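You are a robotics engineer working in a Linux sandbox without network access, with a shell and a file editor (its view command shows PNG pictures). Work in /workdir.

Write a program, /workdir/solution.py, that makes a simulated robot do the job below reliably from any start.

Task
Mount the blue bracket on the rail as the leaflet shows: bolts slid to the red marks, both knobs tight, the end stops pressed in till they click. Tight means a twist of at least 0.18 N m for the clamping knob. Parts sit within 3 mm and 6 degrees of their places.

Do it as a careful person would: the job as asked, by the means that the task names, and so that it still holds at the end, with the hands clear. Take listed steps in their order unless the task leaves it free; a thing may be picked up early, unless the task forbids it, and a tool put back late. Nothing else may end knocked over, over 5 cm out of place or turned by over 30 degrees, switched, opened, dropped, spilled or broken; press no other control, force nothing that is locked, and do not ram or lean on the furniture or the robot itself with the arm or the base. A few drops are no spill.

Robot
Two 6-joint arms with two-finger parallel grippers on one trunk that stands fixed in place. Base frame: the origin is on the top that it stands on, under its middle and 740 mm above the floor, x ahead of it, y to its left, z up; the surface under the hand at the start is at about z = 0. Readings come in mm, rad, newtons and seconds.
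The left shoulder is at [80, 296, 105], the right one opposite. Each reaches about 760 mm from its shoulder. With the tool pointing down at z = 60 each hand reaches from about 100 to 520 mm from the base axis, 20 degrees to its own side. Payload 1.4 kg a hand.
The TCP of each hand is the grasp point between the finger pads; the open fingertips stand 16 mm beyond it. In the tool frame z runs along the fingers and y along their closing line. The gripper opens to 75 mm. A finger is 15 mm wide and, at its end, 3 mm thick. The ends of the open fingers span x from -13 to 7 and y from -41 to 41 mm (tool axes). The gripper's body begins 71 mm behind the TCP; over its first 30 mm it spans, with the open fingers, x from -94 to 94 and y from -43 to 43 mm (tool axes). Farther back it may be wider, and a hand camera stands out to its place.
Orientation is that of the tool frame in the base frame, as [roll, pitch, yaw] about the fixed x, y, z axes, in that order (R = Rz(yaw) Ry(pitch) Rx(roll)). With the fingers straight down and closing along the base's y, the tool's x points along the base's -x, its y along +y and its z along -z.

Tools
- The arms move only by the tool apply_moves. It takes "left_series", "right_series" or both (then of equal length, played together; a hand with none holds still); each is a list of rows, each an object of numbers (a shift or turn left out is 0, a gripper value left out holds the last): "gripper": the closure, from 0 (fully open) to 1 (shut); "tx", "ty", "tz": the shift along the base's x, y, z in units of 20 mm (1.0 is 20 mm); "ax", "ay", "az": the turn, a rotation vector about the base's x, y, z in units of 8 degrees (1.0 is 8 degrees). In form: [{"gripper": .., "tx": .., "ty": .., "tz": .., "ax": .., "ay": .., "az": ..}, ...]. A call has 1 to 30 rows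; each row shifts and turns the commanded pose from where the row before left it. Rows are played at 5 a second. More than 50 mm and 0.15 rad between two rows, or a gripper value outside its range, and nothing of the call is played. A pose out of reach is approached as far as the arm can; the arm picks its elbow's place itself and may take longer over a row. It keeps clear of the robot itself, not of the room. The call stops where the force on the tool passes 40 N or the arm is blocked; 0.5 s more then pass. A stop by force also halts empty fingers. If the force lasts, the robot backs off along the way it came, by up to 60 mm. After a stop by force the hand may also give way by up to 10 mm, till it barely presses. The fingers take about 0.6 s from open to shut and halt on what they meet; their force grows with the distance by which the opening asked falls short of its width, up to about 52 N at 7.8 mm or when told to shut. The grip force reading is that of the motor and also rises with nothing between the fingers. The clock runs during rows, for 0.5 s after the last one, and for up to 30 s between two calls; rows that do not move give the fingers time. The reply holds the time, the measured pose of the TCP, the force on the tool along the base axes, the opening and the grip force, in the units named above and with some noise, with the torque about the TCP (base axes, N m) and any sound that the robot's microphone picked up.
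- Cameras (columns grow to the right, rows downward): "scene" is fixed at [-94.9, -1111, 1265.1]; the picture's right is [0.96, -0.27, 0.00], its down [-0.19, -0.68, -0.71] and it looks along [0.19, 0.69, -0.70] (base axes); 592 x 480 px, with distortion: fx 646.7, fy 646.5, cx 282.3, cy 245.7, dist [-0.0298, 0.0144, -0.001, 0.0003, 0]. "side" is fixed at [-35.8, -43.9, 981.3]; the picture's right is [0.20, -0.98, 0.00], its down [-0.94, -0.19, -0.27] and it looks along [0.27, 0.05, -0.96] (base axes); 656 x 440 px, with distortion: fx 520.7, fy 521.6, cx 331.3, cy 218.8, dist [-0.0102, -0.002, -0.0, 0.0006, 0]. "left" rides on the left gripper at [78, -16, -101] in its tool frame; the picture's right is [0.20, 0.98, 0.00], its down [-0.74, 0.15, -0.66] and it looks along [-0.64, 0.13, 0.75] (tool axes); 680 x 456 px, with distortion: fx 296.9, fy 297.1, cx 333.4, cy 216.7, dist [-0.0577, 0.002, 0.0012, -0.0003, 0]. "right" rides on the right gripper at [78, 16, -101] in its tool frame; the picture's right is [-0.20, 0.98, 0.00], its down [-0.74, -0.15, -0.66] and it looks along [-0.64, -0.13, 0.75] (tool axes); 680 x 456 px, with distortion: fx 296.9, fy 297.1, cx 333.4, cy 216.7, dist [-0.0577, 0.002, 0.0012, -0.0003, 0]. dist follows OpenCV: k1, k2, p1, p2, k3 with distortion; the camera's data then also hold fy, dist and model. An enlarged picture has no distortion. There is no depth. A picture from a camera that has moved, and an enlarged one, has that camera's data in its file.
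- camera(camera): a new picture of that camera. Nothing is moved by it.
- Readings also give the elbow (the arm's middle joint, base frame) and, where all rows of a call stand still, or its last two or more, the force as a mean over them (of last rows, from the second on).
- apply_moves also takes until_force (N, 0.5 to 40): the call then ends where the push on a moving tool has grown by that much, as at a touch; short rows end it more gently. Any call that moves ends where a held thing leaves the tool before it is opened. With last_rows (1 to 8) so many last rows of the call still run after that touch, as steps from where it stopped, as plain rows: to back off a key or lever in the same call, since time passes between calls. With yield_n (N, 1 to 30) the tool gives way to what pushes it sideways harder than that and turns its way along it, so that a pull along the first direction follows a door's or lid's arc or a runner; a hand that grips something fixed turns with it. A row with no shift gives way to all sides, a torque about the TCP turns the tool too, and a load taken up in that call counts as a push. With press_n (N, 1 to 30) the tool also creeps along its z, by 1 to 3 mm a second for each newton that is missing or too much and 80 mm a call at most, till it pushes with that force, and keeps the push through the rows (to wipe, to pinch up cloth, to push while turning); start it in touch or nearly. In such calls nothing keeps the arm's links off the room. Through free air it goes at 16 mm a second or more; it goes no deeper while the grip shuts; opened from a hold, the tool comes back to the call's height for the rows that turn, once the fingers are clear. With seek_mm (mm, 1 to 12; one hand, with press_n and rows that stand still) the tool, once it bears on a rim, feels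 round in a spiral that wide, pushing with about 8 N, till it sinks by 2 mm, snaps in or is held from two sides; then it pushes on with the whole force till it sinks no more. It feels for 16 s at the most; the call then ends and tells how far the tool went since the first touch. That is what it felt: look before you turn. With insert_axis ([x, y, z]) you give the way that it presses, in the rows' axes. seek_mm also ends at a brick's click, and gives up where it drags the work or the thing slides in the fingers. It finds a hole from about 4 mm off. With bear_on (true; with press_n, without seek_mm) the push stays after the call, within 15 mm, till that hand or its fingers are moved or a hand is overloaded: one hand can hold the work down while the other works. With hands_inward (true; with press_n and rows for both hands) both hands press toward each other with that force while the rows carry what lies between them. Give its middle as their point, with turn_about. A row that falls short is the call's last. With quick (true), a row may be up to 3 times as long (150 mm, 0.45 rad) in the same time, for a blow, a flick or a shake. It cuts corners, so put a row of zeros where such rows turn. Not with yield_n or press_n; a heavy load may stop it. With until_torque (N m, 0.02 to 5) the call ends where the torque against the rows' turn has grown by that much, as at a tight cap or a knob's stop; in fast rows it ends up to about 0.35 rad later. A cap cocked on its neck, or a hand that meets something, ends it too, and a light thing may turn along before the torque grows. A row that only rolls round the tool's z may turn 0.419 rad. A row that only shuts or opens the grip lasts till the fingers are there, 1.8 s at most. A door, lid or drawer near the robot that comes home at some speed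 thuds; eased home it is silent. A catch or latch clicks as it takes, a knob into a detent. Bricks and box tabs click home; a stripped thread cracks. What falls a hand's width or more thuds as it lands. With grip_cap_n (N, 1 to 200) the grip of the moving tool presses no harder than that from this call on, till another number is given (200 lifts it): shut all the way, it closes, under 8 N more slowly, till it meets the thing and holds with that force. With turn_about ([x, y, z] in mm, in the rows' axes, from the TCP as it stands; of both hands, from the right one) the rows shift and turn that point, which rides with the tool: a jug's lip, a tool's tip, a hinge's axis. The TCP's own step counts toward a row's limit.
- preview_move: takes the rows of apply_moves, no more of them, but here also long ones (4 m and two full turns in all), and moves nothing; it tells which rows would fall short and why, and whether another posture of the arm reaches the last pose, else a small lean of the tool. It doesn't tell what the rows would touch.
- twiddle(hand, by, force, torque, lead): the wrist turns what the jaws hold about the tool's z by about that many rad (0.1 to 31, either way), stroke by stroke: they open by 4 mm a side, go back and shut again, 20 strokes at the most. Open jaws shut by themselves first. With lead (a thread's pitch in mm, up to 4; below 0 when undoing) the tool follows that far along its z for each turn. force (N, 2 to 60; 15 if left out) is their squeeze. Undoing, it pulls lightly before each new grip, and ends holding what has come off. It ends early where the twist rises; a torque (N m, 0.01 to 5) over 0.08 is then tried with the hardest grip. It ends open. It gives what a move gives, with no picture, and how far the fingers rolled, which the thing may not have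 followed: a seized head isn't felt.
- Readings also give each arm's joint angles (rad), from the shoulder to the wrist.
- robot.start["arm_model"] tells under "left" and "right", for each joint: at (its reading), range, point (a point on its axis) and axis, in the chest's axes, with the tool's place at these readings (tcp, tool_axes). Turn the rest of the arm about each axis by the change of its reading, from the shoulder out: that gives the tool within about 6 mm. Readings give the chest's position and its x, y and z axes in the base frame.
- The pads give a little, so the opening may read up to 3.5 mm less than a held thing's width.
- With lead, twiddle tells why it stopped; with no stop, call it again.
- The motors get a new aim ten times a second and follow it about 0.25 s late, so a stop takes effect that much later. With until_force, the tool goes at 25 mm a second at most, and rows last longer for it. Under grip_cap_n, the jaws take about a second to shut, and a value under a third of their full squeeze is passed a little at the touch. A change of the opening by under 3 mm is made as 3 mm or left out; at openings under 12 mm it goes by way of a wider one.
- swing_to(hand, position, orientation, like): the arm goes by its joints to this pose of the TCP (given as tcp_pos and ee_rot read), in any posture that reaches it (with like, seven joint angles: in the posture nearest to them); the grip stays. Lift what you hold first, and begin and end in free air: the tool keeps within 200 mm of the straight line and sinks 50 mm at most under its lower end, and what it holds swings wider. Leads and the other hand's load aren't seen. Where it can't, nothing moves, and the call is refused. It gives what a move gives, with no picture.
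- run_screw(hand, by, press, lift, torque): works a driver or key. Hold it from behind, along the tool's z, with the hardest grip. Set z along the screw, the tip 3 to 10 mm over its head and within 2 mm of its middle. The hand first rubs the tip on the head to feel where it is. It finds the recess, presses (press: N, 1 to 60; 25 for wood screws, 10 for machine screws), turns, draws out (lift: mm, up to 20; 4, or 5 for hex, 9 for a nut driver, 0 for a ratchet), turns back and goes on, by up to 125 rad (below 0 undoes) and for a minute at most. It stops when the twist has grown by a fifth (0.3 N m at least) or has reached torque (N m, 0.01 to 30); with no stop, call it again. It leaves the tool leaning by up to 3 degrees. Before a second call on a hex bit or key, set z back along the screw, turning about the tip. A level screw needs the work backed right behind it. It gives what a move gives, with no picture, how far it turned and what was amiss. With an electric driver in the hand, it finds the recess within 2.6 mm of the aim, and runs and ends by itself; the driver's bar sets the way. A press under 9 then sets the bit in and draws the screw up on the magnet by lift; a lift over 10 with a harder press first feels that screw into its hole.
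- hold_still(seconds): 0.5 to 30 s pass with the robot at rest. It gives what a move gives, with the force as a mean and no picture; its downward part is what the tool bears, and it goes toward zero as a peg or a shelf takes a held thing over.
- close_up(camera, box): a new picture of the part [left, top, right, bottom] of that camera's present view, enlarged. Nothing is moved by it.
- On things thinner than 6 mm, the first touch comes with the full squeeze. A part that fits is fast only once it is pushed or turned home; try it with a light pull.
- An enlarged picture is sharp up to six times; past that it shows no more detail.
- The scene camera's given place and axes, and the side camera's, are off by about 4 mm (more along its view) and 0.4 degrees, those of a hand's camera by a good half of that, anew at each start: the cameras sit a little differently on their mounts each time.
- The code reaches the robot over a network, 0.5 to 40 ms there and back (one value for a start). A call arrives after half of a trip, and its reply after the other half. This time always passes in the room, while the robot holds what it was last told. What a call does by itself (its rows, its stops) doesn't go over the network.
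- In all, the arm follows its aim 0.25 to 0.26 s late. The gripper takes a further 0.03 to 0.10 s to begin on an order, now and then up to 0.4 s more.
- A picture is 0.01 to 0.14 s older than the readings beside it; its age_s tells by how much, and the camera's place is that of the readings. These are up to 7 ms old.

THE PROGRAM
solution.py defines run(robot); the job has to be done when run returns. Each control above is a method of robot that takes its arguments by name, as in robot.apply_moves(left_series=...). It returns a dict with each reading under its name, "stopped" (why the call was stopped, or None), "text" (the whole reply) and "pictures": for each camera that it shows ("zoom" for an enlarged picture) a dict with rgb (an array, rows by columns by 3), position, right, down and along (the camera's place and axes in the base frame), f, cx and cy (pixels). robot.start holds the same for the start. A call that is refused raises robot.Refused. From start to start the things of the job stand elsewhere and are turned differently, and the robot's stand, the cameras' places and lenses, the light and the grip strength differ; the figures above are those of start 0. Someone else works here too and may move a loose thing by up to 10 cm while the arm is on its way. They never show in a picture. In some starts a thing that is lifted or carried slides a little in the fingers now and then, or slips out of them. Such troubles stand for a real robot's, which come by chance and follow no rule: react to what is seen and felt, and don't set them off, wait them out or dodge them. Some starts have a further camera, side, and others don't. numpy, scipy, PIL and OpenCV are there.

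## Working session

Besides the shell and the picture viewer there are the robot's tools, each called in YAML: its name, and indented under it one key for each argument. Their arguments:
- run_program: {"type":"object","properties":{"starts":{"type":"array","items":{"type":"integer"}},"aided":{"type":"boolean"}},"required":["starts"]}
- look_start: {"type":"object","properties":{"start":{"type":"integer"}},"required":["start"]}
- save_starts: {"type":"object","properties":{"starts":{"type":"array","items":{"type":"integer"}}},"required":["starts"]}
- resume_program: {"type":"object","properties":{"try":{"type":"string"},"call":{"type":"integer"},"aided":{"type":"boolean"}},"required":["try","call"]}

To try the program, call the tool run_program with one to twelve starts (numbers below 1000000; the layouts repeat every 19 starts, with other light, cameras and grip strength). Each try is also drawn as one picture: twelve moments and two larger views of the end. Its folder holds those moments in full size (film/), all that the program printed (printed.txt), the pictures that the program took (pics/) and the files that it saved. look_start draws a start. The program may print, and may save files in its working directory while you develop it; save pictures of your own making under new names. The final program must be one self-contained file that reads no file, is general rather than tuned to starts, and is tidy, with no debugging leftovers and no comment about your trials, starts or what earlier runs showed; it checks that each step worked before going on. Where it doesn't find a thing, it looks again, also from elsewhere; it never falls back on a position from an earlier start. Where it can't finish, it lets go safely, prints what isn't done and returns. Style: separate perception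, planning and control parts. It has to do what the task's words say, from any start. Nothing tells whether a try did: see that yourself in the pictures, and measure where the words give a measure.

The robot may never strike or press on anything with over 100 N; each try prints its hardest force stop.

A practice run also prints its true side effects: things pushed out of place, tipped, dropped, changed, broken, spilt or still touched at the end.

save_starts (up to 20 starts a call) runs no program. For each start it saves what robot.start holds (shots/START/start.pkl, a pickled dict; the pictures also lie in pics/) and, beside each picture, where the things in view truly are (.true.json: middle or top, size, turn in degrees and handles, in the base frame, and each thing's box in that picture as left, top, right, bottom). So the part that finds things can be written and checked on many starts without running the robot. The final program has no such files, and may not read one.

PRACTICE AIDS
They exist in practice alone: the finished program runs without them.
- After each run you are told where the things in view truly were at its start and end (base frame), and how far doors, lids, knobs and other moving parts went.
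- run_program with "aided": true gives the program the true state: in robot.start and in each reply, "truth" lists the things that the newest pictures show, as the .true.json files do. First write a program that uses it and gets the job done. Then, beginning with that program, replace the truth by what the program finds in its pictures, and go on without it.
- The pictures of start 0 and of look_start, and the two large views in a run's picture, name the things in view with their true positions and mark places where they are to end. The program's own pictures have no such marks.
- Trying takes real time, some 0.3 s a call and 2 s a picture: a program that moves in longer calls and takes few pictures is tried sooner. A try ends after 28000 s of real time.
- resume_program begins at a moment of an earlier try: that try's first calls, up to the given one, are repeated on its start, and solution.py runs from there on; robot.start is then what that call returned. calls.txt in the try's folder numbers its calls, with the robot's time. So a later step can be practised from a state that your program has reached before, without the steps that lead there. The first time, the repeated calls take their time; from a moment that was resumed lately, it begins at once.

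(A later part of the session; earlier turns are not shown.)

```bash
cd /workdir && cp -r src tmp/src030 && cat tools/build.py && wc -l src/*.py && cat solution.py
```

```text
import glob,os,sys,re
os.makedirs('/workdir/build',exist_ok=True)
s=''.join(open(f).read() for f in sorted(glob.glob('/workdir/src/*.py')))
open('/workdir/build/core.py','w').write(s)
f=''.join(l for l in s.splitlines(True) if not re.match(r'\s*(log|mark)\(',l))
open('/workdir/build/final.py','w').write(f)
if 'final' in sys.argv: open('/workdir/solution.py','w').write(f)
print(s.count('\n'),'lines')
   218 src/a_geometry.py
   159 src/b_shapes.py
   420 src/c_perception.py
   511 src/d_planning.py
   280 src/e_control.py
   201 src/f_survey.py
   583 src/g_job.py
  2372 total
import sys; sys.path.insert(0,'/workdir/dev')
from harness import *
def run(robot):
    drive(robot)
```

```bash
cd /workdir && grep TROUBLE runs/030_start*/dev.log | cut -c1-200; ls runs | tail -15; cat dev/brief.sh; cat dev/harness.py
```

```text
runs/030_start39/dev.log:[166 319s/398] TROUBLE the bolt isn't seen clearly
runs/030_start41/dev.log:[118 220s/286] TROUBLE no way to take the bolt
runs/030_start41/dev.log:[132 251s/312] TROUBLE no way to take the bolt
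runs/030_start41/dev.log:[147 273s/335] TROUBLE no way to take the bolt
runs/030_start41/dev.log:[161 301s/359] TROUBLE no way to take the bolt
runs/030_start41/dev.log:[185 350s/406] TROUBLE no way to take the bolt
runs/030_start41/dev.log:[218 431s/499] TROUBLE the fingers missed the bolt
runs/030_start41/dev.log:[335 648s/729] TROUBLE no way to take the bolt
runs/030_start42/dev.log:[241 400s/515] TROUBLE the right arm stopped: stopped in row 13 (right hand): the held thing left the tool; the commanded pose is now the measured one
runs/030_start45/dev.log:[282 565s/677] TROUBLE the right arm stopped: stopped in row 8 (right hand): the held thing left the tool; the commanded pose is now the measured one
runs/030_start45/dev.log:[434 851s/1095] TROUBLE the knob isn't where it was
runs/030_start45/dev.log:[475 946s/1214] TROUBLE the knob isn't where it was
runs/030_start46/dev.log:[1275 1883s/3126] TROUBLE no way to take the end stop
runs/030_start46/dev.log:[1295 1964s/3208] TROUBLE the end stop isn't where it was
runs/030_start47/dev.log:[381 653s/874] TROUBLE the knob isn't where it was
runs/030_start56/dev.log:[202 387s/523] TROUBLE the bolt isn't where it was
runs/030_start56/dev.log:[361 644s/822] TROUBLE the left arm stopped: out of reach
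runs/030_start56/dev.log:[421 757s/943] TROUBLE the bolt isn't where it was
runs/030_start56/dev.log:[489 854s/1068] TROUBLE no way to take the bolt
runs/030_start56/dev.log:[704 1246s/1518] TROUBLE no bolt was found
runs/030_start56/dev.log:[922 1636s/1982] TROUBLE no bolt was found
runs/030_start56/dev.log:[1154 2057s/2446] TROUBLE no bolt was found
runs/030_start56/dev.log:[1389 2485s/2905] TROUBLE no bolt was found
runs/030_start56/dev.log:[1618 2920s/3389] TROUBLE no bolt was found
runs/030_start56/dev.log:[1859 3340s/3890] TROUBLE no bolt was found
029_start35
029_start36
029_start38
030_start39
030_start41
030_start42
030_start43
030_start44
030_start45
030_start46
030_start47
030_start48
030_start49
030_start50
030_start56
#!/bin/bash
# brief.sh RUN from to : log without fits
awk -v a=$2 -v b=$3 '{n=substr($1,2)+0} n>=a && n<=b' /workdir/runs/$1/dev.log | grep -v "    sight\|    reach \[\|  turn \|    fit \|aim \[\|STEP\|width \|at grasp${4:+\|$4}" | sed 's/s\/[0-9]*\]/]/; s/  */ /g' | cut -c1-140
"""dev only: logs calls, fits and state"""
import os; os.environ['OMP_NUM_THREADS']=os.environ['OPENBLAS_NUM_THREADS']='1'
import glob,sys,pickle,time,traceback,shutil; sys.path[:0]=['/workdir/build']
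import core
from core import np,cv2
cv2.setNumThreads(1); np.set_printoptions(precision=1,suppress=True,linewidth=200)
class Spy:
    def __init__(s,robot,n0=0):
        s.r=robot; s.start=robot.start; s.Refused=robot.Refused; s.n=n0; s.clock=0; s.calls=[]; s.f=open('dev.log','w',buffering=1); s.t0=time.time(); s.fits=[]; s.truth=robot.start.get('truth')
    def log(s,*a): print('[%d %.0fs/%.0f]'%(s.n,s.clock,time.time()-s.t0),*a,file=s.f)
    def __getattr__(s,name):
        fn=getattr(s.r,name)
        def call(**k):
            r=fn(**k); s.n+=1; s.clock=r.get('clock',s.clock); s.truth=r.get('truth',s.truth)
            s.calls.append((s.n,name,k,{a:b for a,b in r.items() if a not in('pictures','truth')}))
            extra=[l for l in r['text'].split('\n') if not l.startswith(('left_','right_','clock','chest','left joints','right joints','left mean','right mean')) and 'times; it has' not in l and l.strip()]
            if name not in('camera','close_up') and(r['stopped'] or extra): s.log('  !',name,r['stopped'],' | '.join(extra)[:400])
            return r
        return call
    def __getstate__(s): return {}
    def __setstate__(s,d): pass
NAMES={id(v.shape):k for k,v in vars(core).items() if isinstance(v,core.Kind)}
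NAMES.update({id(b.shape):'BOARD%d'%i for i,b in enumerate(core.BOARDS)})
def install(spy):
    core.log=spy.log
    look=core.Arm.look
    def look2(self,*a,**k):
        v=look(self,*a,**k); v.n=spy.n; spy.fits.append(('view',spy.n,self.side,v.pose,self.wood,self.opening,self.tool,self.reading)); return v
    core.Arm.look=look2
    depth=[0]
    def wrap(name):
        fn=getattr(core,name)
        def w(*a,**k):
            depth[0]+=1; t=time.process_time()
            try: r=fn(*a,**k)
            finally: depth[0]-=1
            if depth[0]==0:
                shape=a[0] if name=='fit' else a[0].shape; views=a[1] if name=='locate' else [a[2]] if name=='settled' else a[2]; others=a[2] if name=='locate' else a[3]
                nm=NAMES.get(id(shape),'FINGERS')
                spy.fits.append(('fit',[v.n for v in views],name,nm,r.pose,r.support,r.colouring,r.strain,[(NAMES.get(id(s)),T) for s,T in others]))
                spy.log('   ',name,nm,'pic',views[0].n,'sup %.2f col %.2f strain %.1f score %.2f'%(r.support,r.colouring,r.strain,r.score),core.transform(r.pose,shape.centre),'tilt %.1f'%(core.angle_between(r.pose[:3,2],core.Z)/core.DEG),'%.1fs'%(time.process_time()-t))
            return r
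        setattr(core,name,w)
    for n in('fit','sight','locate','settled'): wrap(n)
class P(pickle.Pickler):
    def persistent_id(s,o):
        if isinstance(o,Spy): return 'robot'
        for k,v in vars(core).items():
            if v is o and isinstance(o,core.Kind): return k
        for i,b in enumerate(core.BOARDS):
            if b is o: return 'BOARDS[%d]'%i
def save(obj,f): P(open(f,'wb')).dump(obj)
def restore(f,robot=None):
    class U(pickle.Unpickler):
        def persistent_load(s,k): return robot if k=='robot' else eval(k,vars(core))
    return U(open(f,'rb')).load()
def finish(spy): pickle.dump((spy.calls,spy.fits),open('spy.pkl','wb'))
def drive(robot,resume=None,body=None,most=9):
    """resume=(run dir name, call)"""
    spy=Spy(robot,resume[1] if resume else 0); install(spy)
    def mark(job): save(job,'step%d.pkl'%spy.n); spy.log('STEP',[(k.name,e) for k,e in job.undone()][:1],'troubled' if job.troubled else '')
    core.mark=mark; core.print=lambda *a:None; core.MOST_TROUBLES=most
    try:
        job=restore(glob.glob('/workdir/runs/%s*/step%d.pkl'%resume)[0],spy) if resume else core.Job(spy)
        if body: body(job,spy)
        else:
            job.work(); job.stand_clear(); save(job,'end.pkl'); spy.log('END undone',[(k.name,e) for k,e in job.undone()]); print('undone',[(k.name,e) for k,e in job.undone()])
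    except Exception: spy.log(traceback.format_exc()); print('CRASH')
    finally: finish(spy)
```

```bash
cd /workdir && cat src/a_geometry.py src/b_shapes.py
```

```text
"""Mount the blue bracket on the slotted rail as the leaflet shows.

Lengths are in mm, angles in rad, poses are 4x4 matrices in the base frame.
The file has five parts: geometry, perception, planning, control and the job.
"""
import copy
import itertools
from collections import Counter
from contextlib import suppress
from dataclasses import dataclass
from functools import lru_cache

import cv2
import numpy as np
from scipy.optimize import least_squares
from scipy.spatial import ConvexHull
from scipy.spatial.transform import Rotation
from scipy.special import expit

# =============================================================================
# GEOMETRY: poses, solids and the shapes of the things
# =============================================================================

X, Y, Z = np.eye(3)
DEG = np.pi / 180
SIDES = (-1, 1)


def length(v):
    return np.linalg.norm(v, axis=-1)


def unit(v):
    return v / np.maximum(length(v), 1e-12)[..., None]


def rotation(vector):
    """The matrix of a rotation vector, or of each in an array of them."""
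    vector = np.asarray(vector, float)
    angle = length(vector)[..., None, None]
    K = np.cross(np.eye(3), unit(vector)[..., None, :])
    return np.eye(3) + np.sin(angle) * K + (1 - np.cos(angle)) * K @ K


def pose(R=np.eye(3), p=np.zeros(3)):
    T = np.zeros(np.broadcast_shapes(np.shape(R)[:-2], np.shape(p)[:-1]) + (4, 4))
    T[..., :3, :3], T[..., :3, 3], T[..., 3, 3] = R, p, 1
    return T


def shift(x=0.0, y=0.0, z=0.0):
    return pose(p=(x, y, z))


def turn(axis, angle, about=np.zeros(3)):
    R = rotation(np.asarray(angle)[..., None] * axis)
    return pose(R, about - R @ about)


def inverse(T):
    R = np.swapaxes(T[..., :3, :3], -1, -2)
    return pose(R, -(R @ T[..., :3, 3:])[..., 0])


def transform(T, points):
    points = np.asarray(points, float)
    origin = T[..., :3, 3] if points.ndim == 1 else T[..., None, :3, 3]
    return points @ np.swapaxes(T[..., :3, :3], -1, -2) + origin


def moved(T, vector):
    return pose(T[..., :3, :3], T[..., :3, 3] + vector)


def nudged(T, twist):
    """T shifted by twist[:3] and turned about its own origin by twist[3:], in outer axes."""
    return pose(rotation(twist[..., 3:]) @ T[:3, :3], T[:3, 3] + twist[..., :3])


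def difference(A, B):
    """The twist that nudges B onto A."""
    turned = Rotation.from_matrix(A[..., :3, :3] @ np.swapaxes(B[..., :3, :3], -1, -2)).as_rotvec()
    return np.concatenate([A[..., :3, 3] - B[..., :3, 3], turned], -1)


def flattened(T):
    """The pose put upright on the table."""
    return shift(*T[:2, 3]) @ turn(Z, heading(T[:3, 0]))


def heading(v):
    return np.arctan2(v[..., 1], v[..., 0])


def wrapped(angle, period=2 * np.pi):
    return (angle + period / 2) % period - period / 2


def angle_between(a, b):
    return np.arccos(np.clip((unit(a) * unit(b)).sum(-1), -1, 1))


def angle_about(axis, a, b):
    """The turn about a unit axis that takes direction a nearest to direction b."""
    return np.arctan2(np.cross(a, b) @ axis, (a * b).sum(-1) - (a @ axis) * (b @ axis))


def aligning(a, b):
    """The smallest rotation that takes direction a to direction b."""
    return rotation(unit(np.cross(a, b)) * angle_between(a, b))


def grid(*values):
    return np.array(list(itertools.product(*values)), float)


def spaced(start, end, step):
    """Even steps of at most this size, from after the start up to the end."""
    return np.linspace(start, end, 2 + int(abs(end - start) / step))[1:]


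def rounded_box(x, y, z, radius):
    """A box whose edges are bevelled, as a stand-in for rounded ones."""
    inner = [np.array(sorted(side)) + (radius, -radius) for side in (x, y, z)]
    return np.vstack([grid(*[side if i == k else inner[i] for i, side in enumerate((x, y, z))])
                      for k in range(3)])


def rings(profile, angles):
    """Points at these angles about z, for each (radius, z) of the profile."""
    return np.array([(r * np.cos(a), r * np.sin(a), z) for r, z in profile for a in angles])


def lathe(profile, sides=24):
    grow = 2 / (1 + np.cos(np.pi / sides))
    return rings([(grow * r, z) for r, z in profile], np.arange(sides) * 2 * np.pi / sides)


def prism(outline, heights):
    return np.array([(x, y, z) for z in heights for x, y in outline], float)


class Solid:
    """A convex solid of one colour: its planes and its edges."""

    def __init__(self, corners, colour=None):
        self.corners, self.colour = np.asarray(corners, float), colour
        hull = ConvexHull(self.corners)
        normals = hull.equations[:, :3]
        face = np.argmax(normals @ normals.T > 1 - 1e-7, axis=1)
        self.planes = hull.equations[np.unique(face)]
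        edges = [(*np.delete(hull.simplices[i], k), i, j)
                 for i in range(len(face)) for k, j in enumerate(hull.neighbors[i])
                 if i < j and face[i] != face[j]]
        a, b, i, j = np.array(edges).T
        self.edges = self.corners[np.c_[a, b]]
        self.edge_normals = normals[np.c_[i, j]]

    def span(self, origin, rays):
        """Where unit rays from one point enter and leave the solid, and its normals there."""
        slope = rays @ self.planes[:, :3].T
        slope[slope == 0] = 1e-12
        t = -(self.planes[:, :3] @ origin + self.planes[:, 3]) / slope
        t_in, t_out = np.where(slope < 0, t, -np.inf), np.where(slope > 0, t, np.inf)
        return t_in.max(1), t_out.min(1), self.planes[t_in.argmax(1), :3], self.planes[t_out.argmin(1), :3]


class Shape:
    """A rigid thing: a union of convex solids less some convex holes."""

    def __init__(self, solids, holes=()):
        self.solids, self.holes = list(solids), list(holes)
        both = self.solids + self.holes
        self.edges = np.vstack([s.edges for s in both])
        self.edge_normals = np.vstack([s.edge_normals for s in both])
        self.edge_of_hole = np.concatenate([np.full(len(s.edges), s in self.holes) for s in both])
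        self.corners = np.vstack([s.corners for s in self.solids])
        self.low, self.high = self.corners.min(0), self.corners.max(0)
        self.centre = (self.low + self.high) / 2
        self.radius = length(self.corners - self.centre).max()

    def cast(self, origin, rays):
        """For unit rays from one point: distance, surface normal and colour of the first hit."""
        n = len(rays)
        depth, normal, colour = np.full(n, np.inf), np.zeros((n, 3)), np.zeros(n, int)
        to_centre = self.centre - origin
        near = np.flatnonzero(to_centre @ to_centre - (rays @ to_centre) ** 2 < self.radius ** 2)
        if not len(near):
            return depth, normal, colour
        holes = [hole.span(origin, rays[near]) for hole in self.holes]
        for solid in self.solids:
            t_in, t_out, facing, _ = solid.span(origin, rays[near])
            for hole_in, hole_out, _, hole_normal in holes:
                inside = (hole_in <= t_in) & (t_in < hole_out)
                t_in = np.where(inside, hole_out, t_in)
                facing = np.where(inside[:, None], -hole_normal, facing)
            hit = (t_in < t_out) & (t_in > 0) & (t_in < depth[near])
            where = near[hit]
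            depth[where], normal[where], colour[where] = t_in[hit], facing[hit], solid.colour
        return depth, normal, colour

    def distance(self, points):
        """A lower bound of the points' distances from the shape; negative inside."""
        return np.min([(points @ s.planes[:, :3].T + s.planes[:, 3]).max(1) for s in self.solids], 0)


def room(points, radii, bodies, table=0.0, far=40.0):
    """The least gap between a set of balls and the table or any of the bodies."""
    gaps = np.minimum(points[..., 2] - table, far + radii)
    for shape, T in bodies:
        corners = transform(T, shape.corners)
        near = points[..., 2] < corners[:, 2].max() + far + radii
        local = transform(inverse(T), points[near])
        reach = far + np.broadcast_to(radii, near.shape)[near, None]
        inside = ((local > shape.low - reach) & (local < shape.high + reach)).all(1)
        near[near] = inside
        gaps[near] = np.minimum(gaps[near], shape.distance(local[inside]))
    return (gaps - radii).min(-1)


UNKNOWN, MIRROR, DARK, METAL, BLUE, RED, GOLD, BROWN, WOOD = range(9)

# The rail's frame: origin under the middle of its base, x along the slot, the stripe towards -y.
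SLOT_END, SLOT_FLOOR, SLOT_ROOF, RAIL_TOP = 90.0, 41.4, 49.75, 54.0
MARK, STOP_PLACE, LANDING = 38.0, 78.0, 104.0
BOARD_TOP, STAND_TOP = 12.0, 21.0
BOLT_HEAD, BOLT_LENGTH, PLATE, WASHER_HEIGHT, KNOB_HEIGHT, TAB = 7.0, 32.0, 4.8, 4.0, 24.0, 7.0
PITCH = 1.5
FULL_OPENING = 75.0


def make_rail():
    solids = [Solid(rounded_box((-124.8, 124.8), (-42.2, 42.2), (0, 14.3), 1.6), DARK),
              Solid(grid((-110, 110), (-39, -28.8), (13, 14.35)), GOLD)]
    solids += [Solid(grid((s * SLOT_END, s * 115.7), (-22.3, 22.3), (13, SLOT_FLOOR)), DARK) for s in SIDES]
    solids += [Solid(grid((-SLOT_END, SLOT_END), (-22.4, 22.4), (13, SLOT_FLOOR)), METAL)]
    for s in SIDES:
        lip = [(e * x, s * y) for e in SIDES for x, y in ((SLOT_END, 22.4), (SLOT_END, 7.5), (86, 5.5))]
        solids += [Solid(grid((-SLOT_END, SLOT_END), (s * 14.3, s * 22.4), (SLOT_FLOOR - 1, 50)), METAL),
                   Solid(prism(lip, (SLOT_ROOF, RAIL_TOP)), METAL)]
    solids += [Solid(grid((s * MARK - 2, s * MARK + 2), (-22.45, -7.5), (53, RAIL_TOP + 0.05)), RED) for s in SIDES]
    return Shape(solids)


def make_bolt():
    return Shape([Solid(grid((-6.45, 6.45), (-11.9, 11.9), (0, BOLT_HEAD - 0.3)), MIRROR),
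                  Solid(lathe([(5, BOLT_HEAD - 1), (5, BOLT_LENGTH - 2), (3.6, BOLT_LENGTH)]), METAL)])


def make_bracket():
    wall = [(s * x, y, z) for s in SIDES for x, z in ((58, 0), (58, 8), (18, 46)) for y in (26.5, 31.6)]
    corner = rings([(3.7, 0)], np.linspace(0, np.pi / 2, 4))[:, :2] + (5.3, 2.2)
    hole = np.vstack([corner * signs for signs in grid(SIDES, SIDES)])
    return Shape([Solid(grid((-58, 58), (-20, 31.6), (0, PLATE)), BLUE), Solid(wall, BLUE)],
                 [Solid(prism(hole + (s * MARK, 0), (-0.01, PLATE + 0.01))) for s in SIDES])


def make_washer():
    return Shape([Solid(lathe([(11.8, 0), (12.2, 0.4), (12.2, 3.6), (11.8, WASHER_HEIGHT)], 32), GOLD)],
                 [Solid(lathe([(5.3, -0.01), (5.3, WASHER_HEIGHT + 0.01)]))])


def make_knob():
    """A hub under a star of twelve lobes, which is made of two hexagons."""
    lobes = grid(np.arange(6) * 60 * DEG, (-0.03, 0.03)).sum(1)
    profile = [(9.6, 8.5), (16.3, 12.1), (16.3, KNOB_HEIGHT - 0.5)]
    return Shape([Solid(lathe([(9.6, 0), (9.6, 9.5)]), DARK)]
                 + [Solid(rings(profile, lobes + phase * DEG), DARK) for phase in (15, 45)],
                 [Solid(lathe([(5.35, -0.01), (5.35, KNOB_HEIGHT - 0.49)]))])


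def make_stop():
    """The origin is under the block, where it bears on the rail; the tab hangs below."""
    tab = np.vstack([grid((-6, 6), (-5.1, 5.1), (1, -4.8)), grid((-6, 6), (-3.9, 3.9), (-TAB,))])
    return Shape([Solid(tab, RED), Solid(rounded_box((-7, 7), (-16, 16), (0, 15), 0.95), RED)])


def make_board(half_length, half_width):
    return Shape([Solid(grid((-half_length, half_length), (-half_width, half_width), (0, BOARD_TOP)), BROWN)])


def make_leaflet():
    """The leaning sheet with its stand; x runs along its lower edge, y away from its face."""
    return Shape([Solid([(x, y, z) for x in (-210, 210) for y, z in ((0, 0), (153, 265), (193, 0))], METAL)])


def make_leaflet_foot():
    """How the leaflet's lower edge looks: paper with bare wood before and beside it."""
    return Shape([Solid(grid((-240, 240), (-30, 40), (-1, 0)), WOOD),
                  Solid([(x, y, z) for x in (-210, 210) for y, z in ((0, 0), (25, 43), (27, 0))], METAL)])


def make_post():
    pole = np.vstack([lathe([(22, 0)], 12) + end for end in ((0, 0, 60), (-150, 0, 520))])
    return Shape([Solid(lathe([(46, 0), (46, 36)], 12), METAL), Solid(lathe([(32, 0), (32, 78)], 12), DARK),
                  Solid(pole, DARK)])


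# A finger in the tool frame, cut by cut: z, its span in x, its inner and outer face in y.
FINGER_CUTS = np.array([
    (16, -1.8, 2.2, 0, 1.6), (14.5, -6.8, 6.2, 0, 2.6), (-2.3, -20.5, 5.4, 0, 5.8),
    (-20, -35, 7.4, 1.1, 9), (-35, -47, 8.5, 1.9, 15), (-48, -61.5, 8.1, 2.6, 20.4),
    (-57, -91, 7, 3, 25), (-70, -91, 7, 2.5, 22)])
FINGERTIP = 16.0


@lru_cache(maxsize=32)
def make_fingers(opening, first=0, last=len(FINGER_CUTS) - 1):
    solids = []
    for s in SIDES:
        cuts = [grid((x0, x1), s * (opening / 2 + np.array([y0, y1])), (z,))
                for z, x0, x1, y0, y1 in FINGER_CUTS[first:last + 1]]
        solids += [Solid(np.vstack(pair), DARK) for pair in zip(cuts, cuts[1:])]
    return Shape(solids)


PALM = Shape([Solid(grid((-94, 12), (-48, 48), (-62, -95)), DARK)])


@dataclass(eq=False)
class Kind:
    name: str
    shape: Shape
    colour: int
    folds: int = 1             # how many turns about z leave it the same
    rests: tuple = ((X, 0),)   # the ways it lies on a flat top, as an axis and degrees of tilt
    heights: tuple = (0.0,)    # of what it may lie on
    count: int = 1
    firm: int = 1              # in how many of the first rests it may be set down
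    twins: tuple = ()          # turns that leave most of its outline the same
    faint: float = 0.0         # how much lower its sightings score than those of other things

    def alike(self):
        """The turns that leave it the same."""
        return turn(Z, np.arange(self.folds) * 2 * np.pi / self.folds)

    def resting(self, rest, yaw, place):
        """Its pose when it lies in that way with its middle over a point of a top."""
        T = turn(Z, yaw) @ turn(rest[0], rest[1] * DEG)
        centre, lowest = transform(T, self.shape.centre), transform(T, self.shape.corners)[:, 2].min()
        return moved(T, np.asarray(place) - (centre[0], centre[1], lowest))


LEVELS = (0.0, BOARD_TOP)
RAIL = Kind("rail", make_rail(), DARK)
BOLT = Kind("bolt", make_bolt(), METAL, 2, ((X, 0), (Y, 93.7), (X, 106.7)), LEVELS, 2, 3)
BRACKET = Kind("bracket", make_bracket(), BLUE, 1, ((X, 0), (X, -90), (X, 134.7)), LEVELS)
WASHER = Kind("washer", make_washer(), GOLD, 24, ((X, 0),), LEVELS + (STAND_TOP,), 2)
KNOB = Kind("knob", make_knob(), DARK, 12, ((X, 0), (X, 90), (X, 64), (X, 180)), LEVELS, 2, 2, faint=0.1)
STOP = Kind("end stop", make_stop(), RED, 2, ((X, 0), (Y, 90), (X, 90), (X, 31), (X, 180)), (0.0, 13.0), 2, 3,
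            tuple(turn(Y, np.array([90, 180, 270]) * DEG, 7.5 * Z)))
PARTS = (BOLT, BRACKET, WASHER, KNOB, STOP)
BOARDS = (Kind("bolt board", make_board(100, 60), BROWN, 2), Kind("bracket board", make_board(105, 65), BROWN, 2))
LEAFLET = Kind("leaflet", make_leaflet(), METAL)
LEAFLET_FOOT = Kind("leaflet's foot", make_leaflet_foot(), METAL)
POST = Kind("post", make_post(), DARK)
FOOT = Kind("arm's foot", Shape([Solid(lathe([(62, 0), (62, 190)], 10), DARK),
                                 Solid(grid((-48, 48), (-110, 110), (0, 8)), DARK)]), DARK)
PARKED_ARM = Shape([Solid(lathe([(95, 100), (95, 430)], 10), DARK)])


@dataclass(eq=False)
class Thing:
    kind: Kind
    pose: np.ndarray

    @property
    def body(self):
        return self.kind.shape, self.pose

    @property
    def centre(self):
        return transform(self.pose, self.kind.shape.centre)

    @property
    def bottom(self):
        return transform(self.pose, self.kind.shape.corners)[:, 2].min()
```

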